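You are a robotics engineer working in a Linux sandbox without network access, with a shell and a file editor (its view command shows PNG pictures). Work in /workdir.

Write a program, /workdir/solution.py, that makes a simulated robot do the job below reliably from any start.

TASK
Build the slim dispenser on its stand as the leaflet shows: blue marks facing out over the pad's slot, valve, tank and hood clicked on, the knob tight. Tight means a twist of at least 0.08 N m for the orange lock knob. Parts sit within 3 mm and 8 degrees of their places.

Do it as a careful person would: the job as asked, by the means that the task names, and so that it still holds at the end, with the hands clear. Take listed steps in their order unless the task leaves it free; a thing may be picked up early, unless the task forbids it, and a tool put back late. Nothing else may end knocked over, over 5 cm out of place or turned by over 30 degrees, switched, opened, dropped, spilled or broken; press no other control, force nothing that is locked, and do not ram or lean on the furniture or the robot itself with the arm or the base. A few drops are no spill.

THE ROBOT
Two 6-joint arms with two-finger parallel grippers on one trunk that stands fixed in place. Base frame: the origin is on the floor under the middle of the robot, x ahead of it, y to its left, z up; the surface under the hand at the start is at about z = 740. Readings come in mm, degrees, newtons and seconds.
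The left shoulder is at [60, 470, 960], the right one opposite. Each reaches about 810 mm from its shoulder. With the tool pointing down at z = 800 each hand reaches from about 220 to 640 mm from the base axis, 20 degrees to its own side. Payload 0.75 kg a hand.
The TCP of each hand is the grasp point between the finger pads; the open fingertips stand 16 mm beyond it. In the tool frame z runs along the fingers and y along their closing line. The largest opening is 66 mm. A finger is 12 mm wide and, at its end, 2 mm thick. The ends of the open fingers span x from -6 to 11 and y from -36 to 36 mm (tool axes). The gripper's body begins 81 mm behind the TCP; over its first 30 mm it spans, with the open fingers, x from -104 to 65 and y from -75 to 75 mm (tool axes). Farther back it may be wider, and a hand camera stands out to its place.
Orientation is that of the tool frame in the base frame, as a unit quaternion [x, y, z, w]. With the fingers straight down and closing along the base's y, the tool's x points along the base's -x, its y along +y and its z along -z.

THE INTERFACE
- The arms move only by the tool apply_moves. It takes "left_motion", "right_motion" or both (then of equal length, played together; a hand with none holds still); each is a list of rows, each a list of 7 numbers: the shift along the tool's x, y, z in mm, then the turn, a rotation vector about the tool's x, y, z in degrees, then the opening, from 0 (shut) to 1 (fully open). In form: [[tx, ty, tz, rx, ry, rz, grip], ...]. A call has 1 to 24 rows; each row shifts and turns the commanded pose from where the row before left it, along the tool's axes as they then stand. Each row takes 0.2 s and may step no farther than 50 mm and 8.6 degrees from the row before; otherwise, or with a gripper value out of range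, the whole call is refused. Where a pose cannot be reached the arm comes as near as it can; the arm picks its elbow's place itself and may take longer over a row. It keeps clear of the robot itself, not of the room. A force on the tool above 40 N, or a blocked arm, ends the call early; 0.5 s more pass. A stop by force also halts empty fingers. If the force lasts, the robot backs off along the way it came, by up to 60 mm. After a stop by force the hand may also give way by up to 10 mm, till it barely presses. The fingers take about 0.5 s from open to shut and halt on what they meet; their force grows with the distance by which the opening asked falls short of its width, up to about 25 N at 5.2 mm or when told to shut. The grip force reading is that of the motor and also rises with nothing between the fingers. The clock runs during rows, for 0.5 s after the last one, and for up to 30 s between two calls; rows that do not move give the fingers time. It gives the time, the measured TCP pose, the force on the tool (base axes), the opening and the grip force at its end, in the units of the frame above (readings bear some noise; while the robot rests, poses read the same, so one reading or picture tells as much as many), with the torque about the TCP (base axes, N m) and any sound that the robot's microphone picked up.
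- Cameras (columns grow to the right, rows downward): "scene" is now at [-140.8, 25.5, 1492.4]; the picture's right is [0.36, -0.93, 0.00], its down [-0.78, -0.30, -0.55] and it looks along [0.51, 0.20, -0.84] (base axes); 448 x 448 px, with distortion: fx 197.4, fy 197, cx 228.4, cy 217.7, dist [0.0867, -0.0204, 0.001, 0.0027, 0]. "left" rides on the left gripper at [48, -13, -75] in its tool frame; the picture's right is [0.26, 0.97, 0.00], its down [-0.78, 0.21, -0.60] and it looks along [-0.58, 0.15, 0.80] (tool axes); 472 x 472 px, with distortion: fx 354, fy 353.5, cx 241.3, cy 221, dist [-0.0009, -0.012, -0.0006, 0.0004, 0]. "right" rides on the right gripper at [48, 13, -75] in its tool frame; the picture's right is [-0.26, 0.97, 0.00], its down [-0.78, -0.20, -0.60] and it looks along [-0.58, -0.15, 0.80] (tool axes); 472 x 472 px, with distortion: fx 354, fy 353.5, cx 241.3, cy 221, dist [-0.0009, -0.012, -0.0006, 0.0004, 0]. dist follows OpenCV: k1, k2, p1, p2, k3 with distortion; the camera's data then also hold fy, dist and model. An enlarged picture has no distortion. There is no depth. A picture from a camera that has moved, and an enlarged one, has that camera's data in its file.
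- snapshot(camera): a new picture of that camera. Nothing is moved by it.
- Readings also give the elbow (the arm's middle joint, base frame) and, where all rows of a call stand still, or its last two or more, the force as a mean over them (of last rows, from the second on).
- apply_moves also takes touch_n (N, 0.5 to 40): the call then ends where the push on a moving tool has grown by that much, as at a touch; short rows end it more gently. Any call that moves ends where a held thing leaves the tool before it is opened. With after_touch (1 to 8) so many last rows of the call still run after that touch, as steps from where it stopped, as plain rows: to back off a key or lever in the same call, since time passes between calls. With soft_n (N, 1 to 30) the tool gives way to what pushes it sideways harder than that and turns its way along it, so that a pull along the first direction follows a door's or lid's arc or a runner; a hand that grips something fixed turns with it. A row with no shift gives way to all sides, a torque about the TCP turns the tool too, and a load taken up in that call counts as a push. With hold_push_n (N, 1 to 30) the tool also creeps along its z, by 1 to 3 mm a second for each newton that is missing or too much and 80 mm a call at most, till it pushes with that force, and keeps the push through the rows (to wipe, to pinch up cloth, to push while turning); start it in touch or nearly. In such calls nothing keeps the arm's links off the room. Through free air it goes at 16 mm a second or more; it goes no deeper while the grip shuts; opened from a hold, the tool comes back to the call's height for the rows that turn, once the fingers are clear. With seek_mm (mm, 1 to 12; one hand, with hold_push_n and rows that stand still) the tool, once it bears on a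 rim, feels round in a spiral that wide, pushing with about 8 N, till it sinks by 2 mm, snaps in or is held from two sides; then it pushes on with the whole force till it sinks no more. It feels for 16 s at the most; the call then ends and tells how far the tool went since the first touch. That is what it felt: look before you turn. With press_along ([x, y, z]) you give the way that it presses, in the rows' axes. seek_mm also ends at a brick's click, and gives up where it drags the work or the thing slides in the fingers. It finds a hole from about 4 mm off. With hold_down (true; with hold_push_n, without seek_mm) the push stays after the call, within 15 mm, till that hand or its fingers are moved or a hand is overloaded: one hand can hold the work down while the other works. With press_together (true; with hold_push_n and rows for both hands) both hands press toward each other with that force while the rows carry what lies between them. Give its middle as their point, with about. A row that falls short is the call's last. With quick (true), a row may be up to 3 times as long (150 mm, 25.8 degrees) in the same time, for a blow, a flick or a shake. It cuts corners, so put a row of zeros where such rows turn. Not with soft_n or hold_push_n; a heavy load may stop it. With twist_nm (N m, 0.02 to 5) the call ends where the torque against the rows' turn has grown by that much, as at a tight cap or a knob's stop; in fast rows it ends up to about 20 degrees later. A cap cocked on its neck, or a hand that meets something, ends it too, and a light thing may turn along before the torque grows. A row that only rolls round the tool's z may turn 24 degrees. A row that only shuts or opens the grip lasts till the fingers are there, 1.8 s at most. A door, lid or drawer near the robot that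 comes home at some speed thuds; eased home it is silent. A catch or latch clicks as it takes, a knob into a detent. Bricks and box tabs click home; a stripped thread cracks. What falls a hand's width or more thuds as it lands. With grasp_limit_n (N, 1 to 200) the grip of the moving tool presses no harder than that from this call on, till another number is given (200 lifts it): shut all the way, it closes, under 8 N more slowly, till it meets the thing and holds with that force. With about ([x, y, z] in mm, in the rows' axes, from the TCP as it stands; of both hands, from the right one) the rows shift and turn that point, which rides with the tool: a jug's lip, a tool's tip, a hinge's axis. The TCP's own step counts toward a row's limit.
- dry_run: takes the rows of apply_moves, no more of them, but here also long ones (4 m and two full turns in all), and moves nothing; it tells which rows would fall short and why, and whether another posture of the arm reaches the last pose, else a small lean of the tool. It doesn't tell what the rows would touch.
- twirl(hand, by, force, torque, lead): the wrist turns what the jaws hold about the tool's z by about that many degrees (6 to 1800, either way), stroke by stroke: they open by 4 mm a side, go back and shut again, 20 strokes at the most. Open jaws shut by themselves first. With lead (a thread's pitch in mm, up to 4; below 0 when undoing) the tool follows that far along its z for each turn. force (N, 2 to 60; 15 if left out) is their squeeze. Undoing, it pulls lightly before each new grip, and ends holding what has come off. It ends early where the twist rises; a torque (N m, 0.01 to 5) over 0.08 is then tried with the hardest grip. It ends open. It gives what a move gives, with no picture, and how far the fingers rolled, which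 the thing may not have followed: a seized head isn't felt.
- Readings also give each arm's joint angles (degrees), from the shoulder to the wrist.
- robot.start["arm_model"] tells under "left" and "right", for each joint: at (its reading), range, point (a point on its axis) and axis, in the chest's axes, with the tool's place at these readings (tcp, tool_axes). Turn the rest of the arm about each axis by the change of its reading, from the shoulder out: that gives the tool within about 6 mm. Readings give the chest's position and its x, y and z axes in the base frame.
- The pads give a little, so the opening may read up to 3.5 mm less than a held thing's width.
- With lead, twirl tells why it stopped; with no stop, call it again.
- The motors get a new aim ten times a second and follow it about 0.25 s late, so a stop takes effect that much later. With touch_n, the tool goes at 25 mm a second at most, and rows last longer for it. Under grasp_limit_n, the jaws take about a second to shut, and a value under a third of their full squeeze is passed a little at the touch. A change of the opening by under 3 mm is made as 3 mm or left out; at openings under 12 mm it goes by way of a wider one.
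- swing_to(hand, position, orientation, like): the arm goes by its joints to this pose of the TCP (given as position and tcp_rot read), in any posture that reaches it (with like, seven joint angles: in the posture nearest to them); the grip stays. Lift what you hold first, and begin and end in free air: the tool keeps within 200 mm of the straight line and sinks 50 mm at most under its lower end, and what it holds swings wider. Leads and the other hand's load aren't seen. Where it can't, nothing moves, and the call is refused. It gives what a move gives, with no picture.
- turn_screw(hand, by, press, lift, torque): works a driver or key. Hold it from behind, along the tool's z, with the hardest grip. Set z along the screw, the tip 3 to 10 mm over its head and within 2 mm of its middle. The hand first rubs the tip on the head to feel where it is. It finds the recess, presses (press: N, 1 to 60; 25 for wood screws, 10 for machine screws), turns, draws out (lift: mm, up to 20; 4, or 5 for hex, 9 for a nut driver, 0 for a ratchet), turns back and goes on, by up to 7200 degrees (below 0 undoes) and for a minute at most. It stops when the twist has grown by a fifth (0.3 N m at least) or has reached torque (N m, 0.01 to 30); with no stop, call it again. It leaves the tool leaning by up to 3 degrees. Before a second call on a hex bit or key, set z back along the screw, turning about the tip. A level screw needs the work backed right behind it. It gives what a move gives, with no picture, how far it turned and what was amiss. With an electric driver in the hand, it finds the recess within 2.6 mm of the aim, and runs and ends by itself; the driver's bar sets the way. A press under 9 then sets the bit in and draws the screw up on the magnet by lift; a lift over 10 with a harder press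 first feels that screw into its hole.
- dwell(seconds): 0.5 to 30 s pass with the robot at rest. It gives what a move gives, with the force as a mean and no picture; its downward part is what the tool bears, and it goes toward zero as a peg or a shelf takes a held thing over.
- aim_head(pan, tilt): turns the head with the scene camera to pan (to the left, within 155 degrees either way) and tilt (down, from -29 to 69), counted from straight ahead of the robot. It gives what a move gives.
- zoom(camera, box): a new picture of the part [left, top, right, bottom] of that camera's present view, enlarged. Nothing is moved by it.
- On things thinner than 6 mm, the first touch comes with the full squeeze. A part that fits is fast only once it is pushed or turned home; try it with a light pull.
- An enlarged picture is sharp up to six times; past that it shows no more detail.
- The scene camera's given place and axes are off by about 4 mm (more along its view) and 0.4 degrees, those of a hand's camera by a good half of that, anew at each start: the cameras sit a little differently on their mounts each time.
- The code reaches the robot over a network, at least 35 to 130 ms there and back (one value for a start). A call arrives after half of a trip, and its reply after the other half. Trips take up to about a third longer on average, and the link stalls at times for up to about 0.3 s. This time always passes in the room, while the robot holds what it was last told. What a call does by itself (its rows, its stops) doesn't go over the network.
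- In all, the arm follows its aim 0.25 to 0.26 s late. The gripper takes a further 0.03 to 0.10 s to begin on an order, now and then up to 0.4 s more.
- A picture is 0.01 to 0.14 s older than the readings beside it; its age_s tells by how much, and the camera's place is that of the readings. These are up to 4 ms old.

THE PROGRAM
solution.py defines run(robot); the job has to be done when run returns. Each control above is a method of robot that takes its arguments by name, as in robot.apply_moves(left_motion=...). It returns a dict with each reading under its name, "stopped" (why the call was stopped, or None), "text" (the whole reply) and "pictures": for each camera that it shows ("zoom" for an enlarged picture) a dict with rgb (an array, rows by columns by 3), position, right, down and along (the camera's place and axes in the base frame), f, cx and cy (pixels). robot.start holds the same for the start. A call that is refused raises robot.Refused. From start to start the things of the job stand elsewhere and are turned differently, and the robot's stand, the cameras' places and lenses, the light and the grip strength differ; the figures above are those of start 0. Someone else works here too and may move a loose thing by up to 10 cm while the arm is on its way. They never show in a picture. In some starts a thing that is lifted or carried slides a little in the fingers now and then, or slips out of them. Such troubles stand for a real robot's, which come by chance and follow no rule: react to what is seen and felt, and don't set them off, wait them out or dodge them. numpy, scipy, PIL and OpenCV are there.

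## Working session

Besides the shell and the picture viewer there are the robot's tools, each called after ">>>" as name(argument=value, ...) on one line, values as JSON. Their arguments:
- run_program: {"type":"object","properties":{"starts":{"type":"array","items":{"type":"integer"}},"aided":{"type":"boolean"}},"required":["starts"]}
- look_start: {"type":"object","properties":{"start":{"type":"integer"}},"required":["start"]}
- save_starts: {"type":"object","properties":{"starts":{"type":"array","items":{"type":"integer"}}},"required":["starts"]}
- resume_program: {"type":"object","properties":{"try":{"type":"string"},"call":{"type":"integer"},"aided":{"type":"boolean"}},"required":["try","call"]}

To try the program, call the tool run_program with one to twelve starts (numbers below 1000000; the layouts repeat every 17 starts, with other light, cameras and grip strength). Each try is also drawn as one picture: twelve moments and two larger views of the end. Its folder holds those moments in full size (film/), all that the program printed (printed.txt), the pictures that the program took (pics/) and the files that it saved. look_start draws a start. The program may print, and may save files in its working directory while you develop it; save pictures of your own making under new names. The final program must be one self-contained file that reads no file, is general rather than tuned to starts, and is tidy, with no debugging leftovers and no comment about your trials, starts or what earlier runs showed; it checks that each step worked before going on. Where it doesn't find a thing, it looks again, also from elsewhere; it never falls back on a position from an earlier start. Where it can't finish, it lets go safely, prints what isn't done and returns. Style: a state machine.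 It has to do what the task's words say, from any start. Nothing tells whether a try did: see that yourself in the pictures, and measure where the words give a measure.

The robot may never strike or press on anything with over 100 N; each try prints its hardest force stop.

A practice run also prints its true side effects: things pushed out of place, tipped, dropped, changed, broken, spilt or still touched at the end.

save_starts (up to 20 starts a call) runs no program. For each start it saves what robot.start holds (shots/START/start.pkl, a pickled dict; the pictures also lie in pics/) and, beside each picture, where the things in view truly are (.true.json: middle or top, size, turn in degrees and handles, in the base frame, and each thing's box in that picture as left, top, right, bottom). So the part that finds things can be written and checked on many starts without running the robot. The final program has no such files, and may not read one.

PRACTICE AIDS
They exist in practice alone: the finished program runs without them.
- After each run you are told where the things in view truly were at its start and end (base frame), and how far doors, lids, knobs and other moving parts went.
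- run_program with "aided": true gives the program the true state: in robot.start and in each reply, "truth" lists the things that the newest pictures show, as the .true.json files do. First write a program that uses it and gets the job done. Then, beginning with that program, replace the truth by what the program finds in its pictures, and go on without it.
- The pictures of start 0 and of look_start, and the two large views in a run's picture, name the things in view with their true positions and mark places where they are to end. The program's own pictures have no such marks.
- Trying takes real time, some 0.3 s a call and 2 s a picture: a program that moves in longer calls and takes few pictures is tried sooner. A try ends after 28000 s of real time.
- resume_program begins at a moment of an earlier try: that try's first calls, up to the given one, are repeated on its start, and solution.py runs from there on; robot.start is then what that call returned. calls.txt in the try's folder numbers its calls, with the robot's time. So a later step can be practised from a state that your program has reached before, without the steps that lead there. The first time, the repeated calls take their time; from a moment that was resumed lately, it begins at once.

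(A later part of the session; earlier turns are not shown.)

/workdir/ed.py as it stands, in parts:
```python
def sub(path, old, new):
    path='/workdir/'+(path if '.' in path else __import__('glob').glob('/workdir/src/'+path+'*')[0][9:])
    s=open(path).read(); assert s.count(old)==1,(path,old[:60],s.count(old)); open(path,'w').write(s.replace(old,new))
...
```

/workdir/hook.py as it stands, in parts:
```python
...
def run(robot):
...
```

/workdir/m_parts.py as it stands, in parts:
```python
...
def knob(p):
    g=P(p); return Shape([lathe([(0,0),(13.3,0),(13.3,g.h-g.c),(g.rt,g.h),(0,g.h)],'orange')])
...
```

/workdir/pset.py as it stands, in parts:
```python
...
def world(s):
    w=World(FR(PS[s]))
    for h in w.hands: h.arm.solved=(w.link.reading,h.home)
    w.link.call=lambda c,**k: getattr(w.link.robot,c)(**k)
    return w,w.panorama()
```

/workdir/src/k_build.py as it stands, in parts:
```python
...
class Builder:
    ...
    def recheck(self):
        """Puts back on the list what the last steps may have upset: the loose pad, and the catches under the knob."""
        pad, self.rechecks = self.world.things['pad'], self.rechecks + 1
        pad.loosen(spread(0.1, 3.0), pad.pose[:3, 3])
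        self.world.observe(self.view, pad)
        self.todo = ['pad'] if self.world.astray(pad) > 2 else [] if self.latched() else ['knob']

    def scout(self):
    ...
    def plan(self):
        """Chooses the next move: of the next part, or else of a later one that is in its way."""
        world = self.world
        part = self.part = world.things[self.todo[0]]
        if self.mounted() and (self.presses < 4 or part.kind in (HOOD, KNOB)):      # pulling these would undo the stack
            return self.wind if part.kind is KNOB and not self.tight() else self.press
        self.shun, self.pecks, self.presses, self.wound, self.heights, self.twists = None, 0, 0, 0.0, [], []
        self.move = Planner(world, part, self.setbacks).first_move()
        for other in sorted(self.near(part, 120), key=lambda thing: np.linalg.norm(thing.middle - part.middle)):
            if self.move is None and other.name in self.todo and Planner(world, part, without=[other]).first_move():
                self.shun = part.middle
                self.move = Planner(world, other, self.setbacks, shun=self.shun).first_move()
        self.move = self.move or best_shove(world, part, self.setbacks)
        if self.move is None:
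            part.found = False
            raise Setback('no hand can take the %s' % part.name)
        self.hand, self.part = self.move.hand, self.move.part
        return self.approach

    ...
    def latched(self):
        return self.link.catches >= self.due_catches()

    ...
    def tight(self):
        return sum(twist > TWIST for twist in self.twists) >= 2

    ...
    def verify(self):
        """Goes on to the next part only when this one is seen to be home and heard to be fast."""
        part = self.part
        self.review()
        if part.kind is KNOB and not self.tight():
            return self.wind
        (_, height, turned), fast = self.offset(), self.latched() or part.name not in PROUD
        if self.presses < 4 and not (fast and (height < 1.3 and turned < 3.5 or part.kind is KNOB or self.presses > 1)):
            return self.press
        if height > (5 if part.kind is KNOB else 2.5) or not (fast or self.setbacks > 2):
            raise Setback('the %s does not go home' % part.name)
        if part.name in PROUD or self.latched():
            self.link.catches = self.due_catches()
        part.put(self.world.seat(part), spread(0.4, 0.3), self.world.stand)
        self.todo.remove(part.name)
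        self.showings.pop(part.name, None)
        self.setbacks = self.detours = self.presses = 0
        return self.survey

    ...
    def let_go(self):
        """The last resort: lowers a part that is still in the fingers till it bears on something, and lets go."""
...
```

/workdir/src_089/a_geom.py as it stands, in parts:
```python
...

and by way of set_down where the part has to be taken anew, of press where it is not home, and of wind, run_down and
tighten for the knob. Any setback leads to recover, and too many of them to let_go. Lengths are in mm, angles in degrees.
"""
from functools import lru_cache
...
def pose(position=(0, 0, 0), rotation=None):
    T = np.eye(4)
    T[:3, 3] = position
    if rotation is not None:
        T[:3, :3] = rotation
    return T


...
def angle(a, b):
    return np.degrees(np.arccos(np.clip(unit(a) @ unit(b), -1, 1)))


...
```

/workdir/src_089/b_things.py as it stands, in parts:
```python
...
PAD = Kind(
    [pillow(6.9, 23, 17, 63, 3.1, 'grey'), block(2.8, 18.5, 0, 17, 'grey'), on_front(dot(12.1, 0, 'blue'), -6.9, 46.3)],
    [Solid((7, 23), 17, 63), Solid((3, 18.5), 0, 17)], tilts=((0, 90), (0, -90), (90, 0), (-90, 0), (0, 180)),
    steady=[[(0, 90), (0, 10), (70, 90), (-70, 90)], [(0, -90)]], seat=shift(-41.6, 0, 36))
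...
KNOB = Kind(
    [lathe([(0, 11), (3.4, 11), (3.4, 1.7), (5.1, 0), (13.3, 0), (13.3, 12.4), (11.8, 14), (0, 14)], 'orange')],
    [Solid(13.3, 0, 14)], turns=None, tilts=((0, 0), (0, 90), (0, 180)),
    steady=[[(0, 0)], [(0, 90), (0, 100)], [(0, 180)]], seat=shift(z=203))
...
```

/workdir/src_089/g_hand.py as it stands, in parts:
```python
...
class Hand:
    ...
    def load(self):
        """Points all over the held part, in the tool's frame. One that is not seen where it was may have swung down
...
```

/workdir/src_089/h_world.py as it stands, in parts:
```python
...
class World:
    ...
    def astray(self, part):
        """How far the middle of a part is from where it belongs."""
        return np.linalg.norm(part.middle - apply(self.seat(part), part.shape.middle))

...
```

>>> resume_program(try="088_start171", call=374, aided=true)

```text
start 171: the program ran to its end; ended at 712 s after 175 calls; force stops 0; side effects: none; picture: runs/090_start171/film.png
truly, at the start (base frame, mm): white nozzle middle [345.0, -232.0, 760.0], turned 177.0 degrees; blue pump middle [425.0, -200.0, 784.0], turned -90.0 degrees; grey push pad middle [535.0, -155.0, 775.0], turned -90.0 degrees; yellow strainer middle [549.0, -77.0, 758.0], turned -44.0 degrees; red valve middle [425.0, -250.0, 776.0], turned -90.0 degrees; dispenser tank body middle [422.0, 249.0, 768.0], turned 97.0 degrees; tank hood middle [537.0, 294.0, 757.0], turned 67.0 degrees; orange lock knob middle [393.0, 126.0, 747.0], turned -116.0 degrees; dispenser leaflet middle [695.0, 61.0, 873.0], turned -88.0 degrees
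truly, at the end (base frame, mm): grey push pad middle [478.0, -9.0, 807.0], turned -91.0 degrees; yellow strainer middle [549.0, -77.0, 758.0], turned -44.0 degrees; dispenser tank body middle [520.0, -10.0, 852.0], turned -91.0 degrees; tank hood middle [537.0, 294.0, 757.0], turned 67.0 degrees; orange lock knob middle [393.0, 126.0, 747.0], turned -116.0 degrees; dispenser leaflet middle [695.0, 61.0, 873.0], turned -88.0 degrees; chrome push cap middle [540.0, 640.0, 861.0], turned -90.0 degrees; blue cartridge middle [500.0, 470.0, 772.0], turned -90.0 degrees
truly, parts that move: light switch rocker turns from -7 (shut) to 7 (open) degrees: 7 at the start, 7 to 7 on the way, 7 at the end
first ([(476.0, 5)], np.float64(4.9), np.float64(2.5))
([(476.0, 5)], np.float64(5.0), np.float64(2.5)) -> ([(478.0, 0)], np.float64(1.1), np.float64(2.0)) 2
([(476.0, 5)], np.float64(4.7), np.float64(3.2)) -> ([(478.0, 0)], np.float64(0.9), np.float64(2.0)) 2
([(477.0, 3)], np.float64(3.6), np.float64(2.9)) -> ([(478.0, 0)], np.float64(1.0), np.float64(2.2)) 2
([(477.0, 4)], np.float64(4.1), np.float64(3.4)) -> ([(478.0, 0)], np.float64(1.1), np.float64(2.0)) 2
([(477.0, 4)], np.float64(3.8), np.float64(3.2)) -> ([(478.0, 0)], np.float64(1.0), np.float64(2.0)) 2
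([(476.0, 5)], np.float64(5.2), np.float64(3.6)) -> ([(478.0, 0)], np.float64(1.0), np.float64(2.1)) 2
catches 2 twists [] strokes 0 0
```

```bash
cd /workdir && for r in runs/088_* runs/083_*; do echo "$(basename $r | cut -c10-) $(grep -a ' pad s=' $r/log.txt | tail -1 | sed 's/.*seat//; s/  */ /g') $(python - <<EOF
import pickle,glob
last=None
for f in sorted(glob.glob('$r/ck/r*')):
    r=pickle.load(open(f,'rb')); t=r.get('truth') or []
    t=t.get('things',[]) if isinstance(t,dict) else t
    for th in t:
        if 'pad' in th['name']: last=(th['centre'][0],th.get('tilt'),f.split('/')[-1][:-4])
print(last)
EOF
)"; done
```

```text
168 [0.2 0.2 0.2] [-0.2 0. -0.8] (429.0, 0, 'r1367_survey_')
169 [ 0.2 -0. 0.2] [-0.2 0. 0.6] (429.0, 0, 'r0786_survey_')
170 [ 0.1 -0. 0.1] [-0.2 0.1 -0.7] (379.0, 0, 'r0840_survey_')
171 [-0.5 0.1 -0.7] [ 0.1 -1.4 -0.2] (477.0, 4, 'r0882_survey_')
172 [ 0.4 -0. 0.2] [-0.1 -0.1 -0.4] (429.0, 0, 'r0835_survey_')
173 [0.2 0.6 0.1] [-0.2 -2.6 0.2] (477.0, 3, 'r0970_survey_')
174 [0.4 0.1 0.2] [-0.3 0. 0.1] (379.0, 0, 'r0762_survey_')
175  436 True pad s=0.89 p=0.97 v=0.78 d=[ 0.1 -0.1 -0.1 0.1 0.1 0. ] at[ 536.9 -161.1 775.5] (535.0, 0, 'r1316_survey_pad')
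176 [ 0.1 -0. 0.1] [-0.2 0.2 -0.6] (379.0, 0, 'r0759_survey_')
177 [ 0.4 -0.3 0.1] [-0. -0.1 -0.2] (429.0, 0, 'r0722_survey_')
178 [ 0.2 -0.4 0.1] [-0.1 0.1 0.5] (379.0, 0, 'r0742_survey_')
179 [-0. -0.1 -0.1] [ 0. -0.1 -0.4] (428.0, 0, 'r0892_survey_')
156 [ 0.2 -0. 0.2] [-0. 0.1 0.3] (479.0, 0, 'r0806_survey_')
157 [ 0.4 -0.5 0. ] [-0.2 0.1 0.1] (379.0, 0, 'r0750_survey_')
158 [-0.5 0.5 -0.2] [-0.1 -0.5 -0.8] (478.0, 1, 'r2566_survey_')
159 [0.1 0.1 0. ] [-0.3 -0.1 -0.2] (379.0, 0, 'r1851_survey_')
160 [ 0.1 -0.4 -0.1] [-0.1 -0.1 0.3] (429.0, 0, 'r0755_survey_')
161 [ 0.1 -0. 0.1] [-0.1 0.1 -0.8] (379.0, 0, 'r0803_survey_')
162 [0.4 0. 0.3] [-0.3 -0. -0.3] (429.0, 0, 'r0790_survey_')
163 [0.2 0.5 0.1] [-0.1 -3.4 -0.2] (377.0, 4, 'r1232_survey_')
164 [0.2 0.2 0.2] [-0. 0.2 0.2] (429.0, 0, 'r0814_survey_')
165 [-0. 0.3 -0.1] [-0.2 -0.2 -0.5] (428.0, 0, 'r1310_survey_')
166 [-0.8 -0.2 -0.7] [ 0.2 -0.4 0.2] (429.0, 0, 'r1278_survey_')
167 [ 0.1 -0.2 -0. ] [ 0. -0.1 0.3] (429.0, 0, 'r0822_survey_')
```

```bash
cd /workdir && cat > e1.py <<'EOF'
from ed import *
sub('k', '''        self.todo = ['pad'] if self.world.astray(pad) > 2 else [] if self.latched() else ['knob']
''', '''        self.todo = ['pad'] * int(self.leans(pad) or self.world.astray(pad) > 2) + ['knob'] * (not self.latched())

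    def leans(self, part):
        """Whether a part leans toward the front of the stand."""
        return angle(part.pose[:3, 2], self.world.stand.pose[:3, 0]) > 91.5
''')
sub('k', '''            return self.wind if part.kind is KNOB and not self.tight() else self.press
''', '''            return self.nudge if part.kind is PAD else self.wind if part.kind is KNOB and not self.tight() else self.press
''')
sub('k', '''        if self.presses < 4 and not (fast and''', '''        if self.presses < 5 and part.kind is PAD and height < 2.5 and self.leans(part):
            return self.nudge
        if self.presses < 4 and not (fast and''')
sub('a', '''and by way of set_down where the part has to be taken anew, of press where it is not home, and of wind, run_down and
tighten for the knob. Any setback leads to recover, and too many of them to let_go. Lengths are in mm, angles in degrees.
''', '''and by way of set_down where the part has to be taken anew, of press or nudge where it is not home, and of wind,
run_down and tighten for the knob. Any setback leads to recover, and too many of them to let_go.
Lengths are in mm and angles in degrees.
''')
EOF
python e1.py; grep -n "def angle" -A4 src/a_geom.py; grep -n "'press'" hook.py | cut -c1-300; cat > x7.py <<'EOF'
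RESUME=[('088_start173',970),('083_start163',1232)]
def main(b): b.run()
EOF
ls runs/088_start173/ck/0970* runs/083_start163/ck/1232*
```

```text
70:def angle(a, b):
71-    return np.degrees(np.arccos(np.clip(unit(a) @ unit(b), -1, 1)))
72-
73-
74-def align(a, b):
77:        log(name.upper(), *((m.part.name, m.hand.side, m.grip.width, round(angle((m.start @ m.grip.pose)[:3,2], -UP)), round(m.cost, 1), 'seat' if m.seats else 'shove' if len(m.path) else f'aside{m.goal[:3,3]}') if m and name in ('approach', 'align', 'set_down') else (self.part.name, np.array(sel
runs/083_start163/ck/1232_survey_.pkl
runs/088_start173/ck/0970_survey_.pkl
```

```bash
cd /workdir && grep -n "'hook'" hook.py | cut -c1-260
```

```text
59:    if b.now not in ('align', 'hook', 'insert') or b.part.name != 'hood': return ''
```

```bash
cd /workdir; cat mk.sh; cat hook.py | sed -n 1,140p; diff -r src src_089
```

```text
#!/bin/bash
# mk.sh [extra files]: builds solution.py with the development hook
cat src/*.py hook.py "$@" > solution.py && python -m py_compile solution.py


# ---- development hook
import time as _time, os as _os, traceback as _tb
from PIL import Image as _Image
np.set_printoptions(suppress=True, precision=1, linewidth=200)
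_LOG = open('log.txt', 'w'); _N = [0]; _B = [None]; _SH = []; _SB = []
def log(*a):
    print(*a, file=_LOG, flush=True)
def _rel(th):
    w = _B[0].world
    if th.name not in PARTS or not w.stand.found: return ''
    E = inv(w.stand.pose @ th.kind.seat) @ th.pose
    s = f' seat{E[:3,3]} {turn_of(E)}' if np.linalg.norm(E[:3, 3]) < 100 else f' at{th.middle}'
    if isinstance(th.parent, Frame) and any(th.parent is h.tool for h in w.hands) and _B[0].move:
        G = th.local @ _B[0].move.grip.pose
        s += f' inhand{apply(G, TIP) - TIP} {turn_of(G)}'
    return s
_match = World.match
def _m(self, view, frame, shape, blockers, *doubt):
    T0 = frame.pose; fit = _match(self, view, frame, shape, blockers, *doubt)
    view.items = getattr(view, 'items', []) + [(shape, fit.pose, blockers, fit.likeness)]
    view.note = f'{getattr(frame, "name", "fingers")} s={fit.likeness:.2f} p={fit.paint:.2f} v={fit.share_seen:.2f} d={change(shape, T0, fit.pose)}'
    if not hasattr(frame, 'name'): log('     ', view.note)
    return fit
World.match = _m
_obs = World.observe
def _o(self, view, th):
    view.note = th.name; r = _obs(self, view, th); log('     ', getattr(view, 'n', ''), r, view.note, _rel(th)); return r
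World.observe = _o
def _flush():
    while _SH:
        view = _SH.pop(0); sc = 1.0 if view.size[0] < 600 else 0.7
        im = cv2.resize(np.clip(255 * (view.rgb / 255.) ** 0.75, 0, 255).astype(np.uint8), None, fx=sc, fy=sc)
        for uv, score in getattr(view, 'dots', []):
            for u, v in (uv + .5) * sc - .5: cv2.circle(im, (int(u * 16), int(v * 16)), 9, (0, 255, 0) if score > SEEN else (255, 0, 255), -1, cv2.LINE_AA, 4)
        if view.who != 'scene': im = np.ascontiguousarray(im[::-1, ::-1])
        cv2.putText(im, f'{view.n} {view.who[0]} {view.state}', (4, 16), 0, .55, (255, 255, 0), 1, cv2.LINE_AA)
        _Image.fromarray(im).save(f'v{view.n:03d}.jpg', quality=88)
_m2 = World.match
def _m3(self, view, frame, shape, blockers, *doubt):
    fit = _m2(self, view, frame, shape, blockers, *doubt)
    view.dots = getattr(view, 'dots', []) + [(Trace(view, shape, fit.pose, blockers, 5.0).uv, fit.likeness)]
    return fit
World.match = _m3
_adopt = World.adopt
def _ad(self, view, thing, fit, *a):
    if fit: view.dots = getattr(view, 'dots', []) + [(Trace(view, thing.shape, fit.pose, (), 5.0).uv, merit(fit) - FOUND + SEEN)]
    r = _adopt(self, view, thing, fit, *a); log('      seek', thing.name, r, fit and (round(merit(fit), 2), apply(fit.pose, thing.shape.middle), fit.pose[:3, 2])); return r
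World.adopt = _ad
def _tag(view, who):
    _flush(); _N[0] += 1; view.n, view.who, view.state = _N[0], who, _B[0].now; _SH.append(view); return view
_view = Lens.view
Lens.view = lambda self, *a, **k: _tag(_view(self, *a, **k), self.name)
_pano = World.panorama
World.panorama = lambda self, *a, **k: _tag(_pano(self, *a, **k), 'scene')
def _hoodrel():
    b = _B[0]
    if b.now not in ('align', 'hook', 'insert') or b.part.name != 'hood': return ''
    E = inv(b.seat()) @ b.part.pose
    return f'HOOD {E[0,3]:.2f} {E[1,3]:.2f} {E[2,3]:.2f} {wrap(heading(E[:3,0]), 180):.2f} tilt{np.degrees(E[:2,2])}'
_call = Link.call; _C = [0]
def _c(self, control, **k):
    r = _call(self, control, **k); _C[0] += 1
    side = 'left' if 'left_motion' in k else 'right' if 'right_motion' in k else None
    if side:
        arm = next(h.arm for h in _B[0].world.hands if h.side == side)
        snd = [l for l in r['text'].split('\n') if l.startswith(('sound', 'heard')) or 'click' in l or 'thud' in l or 'crack' in l]
        log(f"  t{r['t']:.0f} {side[0]}{len(k[side + '_motion'])} at{arm.read[:3,3]} lag{twist_between(arm.read, arm.aim)} F{arm.force} w{arm.width}", f'M{arm.reading("moment")[2]:.2f}' if _B[0].now in ('run_down', 'tighten') else '', {a: b for a, b in k.items() if 'motion' not in a} or '', r['stopped'] or '', *snd, _hoodrel())
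    return r
Link.call = _c
def _wrap(name):
    f = getattr(Builder, name)
    def g(self):
        self.now = name; m = self.move; self.__dict__.pop('wake', None)
        if name not in ('wake', 'grasp', 'lift', 'click', 'release') and not (name == 'run_down' and len(self.heights) % 4): _save(self, name)
        log(name.upper(), *((m.part.name, m.hand.side, m.grip.width, round(angle((m.start @ m.grip.pose)[:3,2], -UP)), round(m.cost, 1), 'seat' if m.seats else 'shove' if len(m.path) else f'aside{m.goal[:3,3]}') if m and name in ('approach', 'align', 'set_down') else (self.part.name, np.array(self.offset()), self.link.catches) if name in ('run_down', 'press', 'verify', 'release', 'insert', 'click') else (np.array(self.offset()), self.drag, np.round(self.twists[-1:], 2).tolist()) if name == 'tighten' else ()), f'cpu{_time.process_time():.0f} #{_CALLS[0]}')
        try: return f(self)
        except (Setback, self.refusal) as e: log('SETBACK', e); _SB.append(f'{name}:{str(e)[:60]}'); raise
    g.__name__ = name
    setattr(Builder, name, g)
for _n in [n for n in 'wake survey scout plan approach shove grasp lift carry align hook insert click wind run_down tighten set_down release verify press recover let_go'.split() if hasattr(Builder, n)]: _wrap(_n)
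import pickle as _pk
_REC = []; _Z = [0]
_zoom = Link.zoom
_TR = {}
def _truth(r):
    for l in r['text'].split('\n'):
        if l.startswith('heard'): log('   ZOOM', l)
    t = r.get('truth') or []
    t = t.get('things', []) if isinstance(t, dict) else t
    out = ''
    for th in t:
        for key in ('body', 'hood', 'knob', 'valve'):
            if key in th['name'] and 'centre' in th:
                v = (*map(int, th['centre']), th.get('tilt'), *([int(th['yaw'])] if key != 'valve' else []))
                if _TR.get(key) != v: _TR[key] = v; out += f' {key}{v}'
    if out: log('   TRUE', out)
def _z(self, camera, box):
    _Z[0] += 1; r = self.robot.zoom(camera=camera, box=[int(round(v)) for v in box]); _truth(r); return r['pictures']['zoom']
Link.zoom = _z
_m4 = World.match
def _m5(self, view, frame, shape, blockers, *doubt):
    fit = _m4(self, view, frame, shape, blockers, *doubt)
    if getattr(view, 'who', 'scene') != 'scene' and hasattr(frame, 'name'):
        names = {id(t.shape): n for n, t in self.things.items()}; names[id(BODY_SHAPE)] = 'BODY'; names[id(LIMB_SHAPE)] = 'LIMB'
        names.update({id(finger_shape(h.width)): h.width for h in self.hands})
        _REC.append(dict(z=_Z[0] - 1, n=view.n, name=frame.name, camera=view.camera, T=fit.pose, like=fit.likeness, seen=fit.share_seen, state=view.state, blockers=[(names[id(s)], T) for s, T in blockers]))
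    return fit
World.match = _m5
def main(b): b.run()

class _Stop(BaseException): pass
def until(b, name, part):
    f = getattr(Builder, name)
    def g(self):
        if self.todo[0] == part and (name != 'release' or self.move.seats): raise _Stop
        return f(self)
    setattr(Builder, name, g)
    try: b.run()
    except _Stop: pass
    setattr(Builder, name, f)
_cm = World.check_way
def _cm2(self, view, th, bl, fit):
    T = th.pose; _cm(self, view, th, bl, fit)
    if gap(T, th.pose)[1] > 90: log('      FLIPPED', th.name)
World.check_way = _cm2

_rm = World.rematch
def _rm2(self, view, hand, bl, fit):
    th = hand.held; note, dots = view.note, list(view.dots); r = _rm(self, view, hand, bl, fit)
    if r is fit: view.note, view.dots = note + ' (rematched)', dots
    else: log('      SLID', th.name, round(fit.likeness, 2), round(r.likeness, 2), change(th.shape, fit.pose, r.pose)); _SB.append(f'slid {th.name} {fit.likeness:.2f}>{r.likeness:.2f} {np.linalg.norm(change(th.shape, fit.pose, r.pose)[:3]):.0f}mm')
    return r
World.rematch = _rm2

# ---- checkpoints for resume_program
_CALLS = [0]
class _Counting:
    def __init__(self, robot): self._r = robot
diff -r src/a_geom.py src_089/a_geom.py
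9,11c9,10
< and by way of set_down where the part has to be taken anew, of press or nudge where it is not home, and of wind,
< run_down and tighten for the knob. Any setback leads to recover, and too many of them to let_go.
< Lengths are in mm and angles in degrees.
---
> and by way of set_down where the part has to be taken anew, of press where it is not home, and of wind, run_down and
> tighten for the knob. Any setback leads to recover, and too many of them to let_go. Lengths are in mm, angles in degrees.
diff -r src/k_build.py src_089/k_build.py
91,95c91
<         self.todo = ['pad'] * int(self.leans(pad) or self.world.astray(pad) > 2) + ['knob'] * (not self.latched())
< 
<     def leans(self, part):
<         """Whether a part leans toward the front of the stand."""
<         return angle(part.pose[:3, 2], self.world.stand.pose[:3, 0]) > 91.5
---
>         self.todo = ['pad'] if self.world.astray(pad) > 2 else [] if self.latched() else ['knob']
122c118
<             return self.nudge if part.kind is PAD else self.wind if part.kind is KNOB and not self.tight() else self.press
---
>             return self.wind if part.kind is KNOB and not self.tight() else self.press
477,496d472
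<     def nudge(self):
<         """Sets the pad upright with a light touch on its face, for it may stay leaning out of its slot."""
<         self.presses += 1
<         self.reach_top(self.part, 63, 0)
<         hand, T = self.hand, self.arc[len(self.arc) // 2]
<         tips = np.concatenate([finger_ring(0, back) for back in range(20)])
<         tips = apply(T, np.r_[tips, tips * (1, -1, 1)]) @ self.seat()[:3, :3]
< 
<         def before(mm):
<             return pose(apply(self.seat(), (-6.9 - tips[tips[:, 2] < 6, 0].max() - mm, 0, 54))) @ T
< 
<         hand.glide(raised(before(10), 15), 8)
<         hand.glide(before(10), 8)
<         self.watch()
<         hand.arm.touching = True
<         for mm in (5, 2, 0, -0.8, 6):
<             hand.creep(before(mm))
<         hand.withdraw(10)
<         return self.verify
< 
575,576d550
<         if self.presses < 5 and part.kind is PAD and height < 2.5 and self.leans(part):
<             return self.nudge
```

```bash
cd /workdir; cat x7.py; ls
```

```text
RESUME=[('088_start173',970),('083_start163',1232)]
def main(b): b.run()
__pycache__
a1.txt
a2.txt
ck
colours.pkl
dev.py
e1.py
ed.py
ex1.py
ex2.py
ex3.py
ex4.py
ex5.py
ex6.py
exlib.py
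fp.py
hook.py
hp.py
hs.py
kn.sh
lg.sh
lib0.py
m_finger.py
m_finger2.py
m_pad.py
m_parts.py
m_stand.py
mc1.txt
mc2.txt
mk.sh
mont.py
off.py
pics
pk.py
plot.py
probe.py
ps.py
pset.py
pz.py
rp.py
runs
shots
sm.sh
solution.py
solution_089.py
src
src_042
src_058
src_063
src_065
src_066
src_068
src_070
src_072
src_082
src_083
src_087
src_089
st.sh
start0
surv.py
t.py
t2.py
t20.py
t21.py
t22.py
t23.py
t24.py
t25.py
t26.py
t27.py
t28.py
t29.py
t3.py
t30.py
t31.py
t32.py
t33.py
t34.py
t35.py
t36.py
t37.py
t38.py
t39.py
t4.py
t40.py
t41.py
t42.py
t43.py
t44.py
t45.py
t46.py
t47.py
t48.py
t49.py
t5.py
t50.py
t51.py
t52.py
t53.py
t54.py
t55.py
t56.py
t57.py
t58.py
t59.py
t6.py
t60.py
t61.py
t62.py
t63.py
t64.py
t65.py
t66.py
t67.py
t68.py
t7.py
t70.py
t71.py
t72.py
t73.py
t74.py
t75.py
t8.py
t80.py
t81.py
t83.py
t84.py
t85.py
t9.py
t90.py
t91.py
t92.py
t93.py
tidy.py
tw.py
var84.py
vs.py
x1.py
x2.py
x3.py
x4.py
x5.py
x6.py
x7.py
x8.py
```

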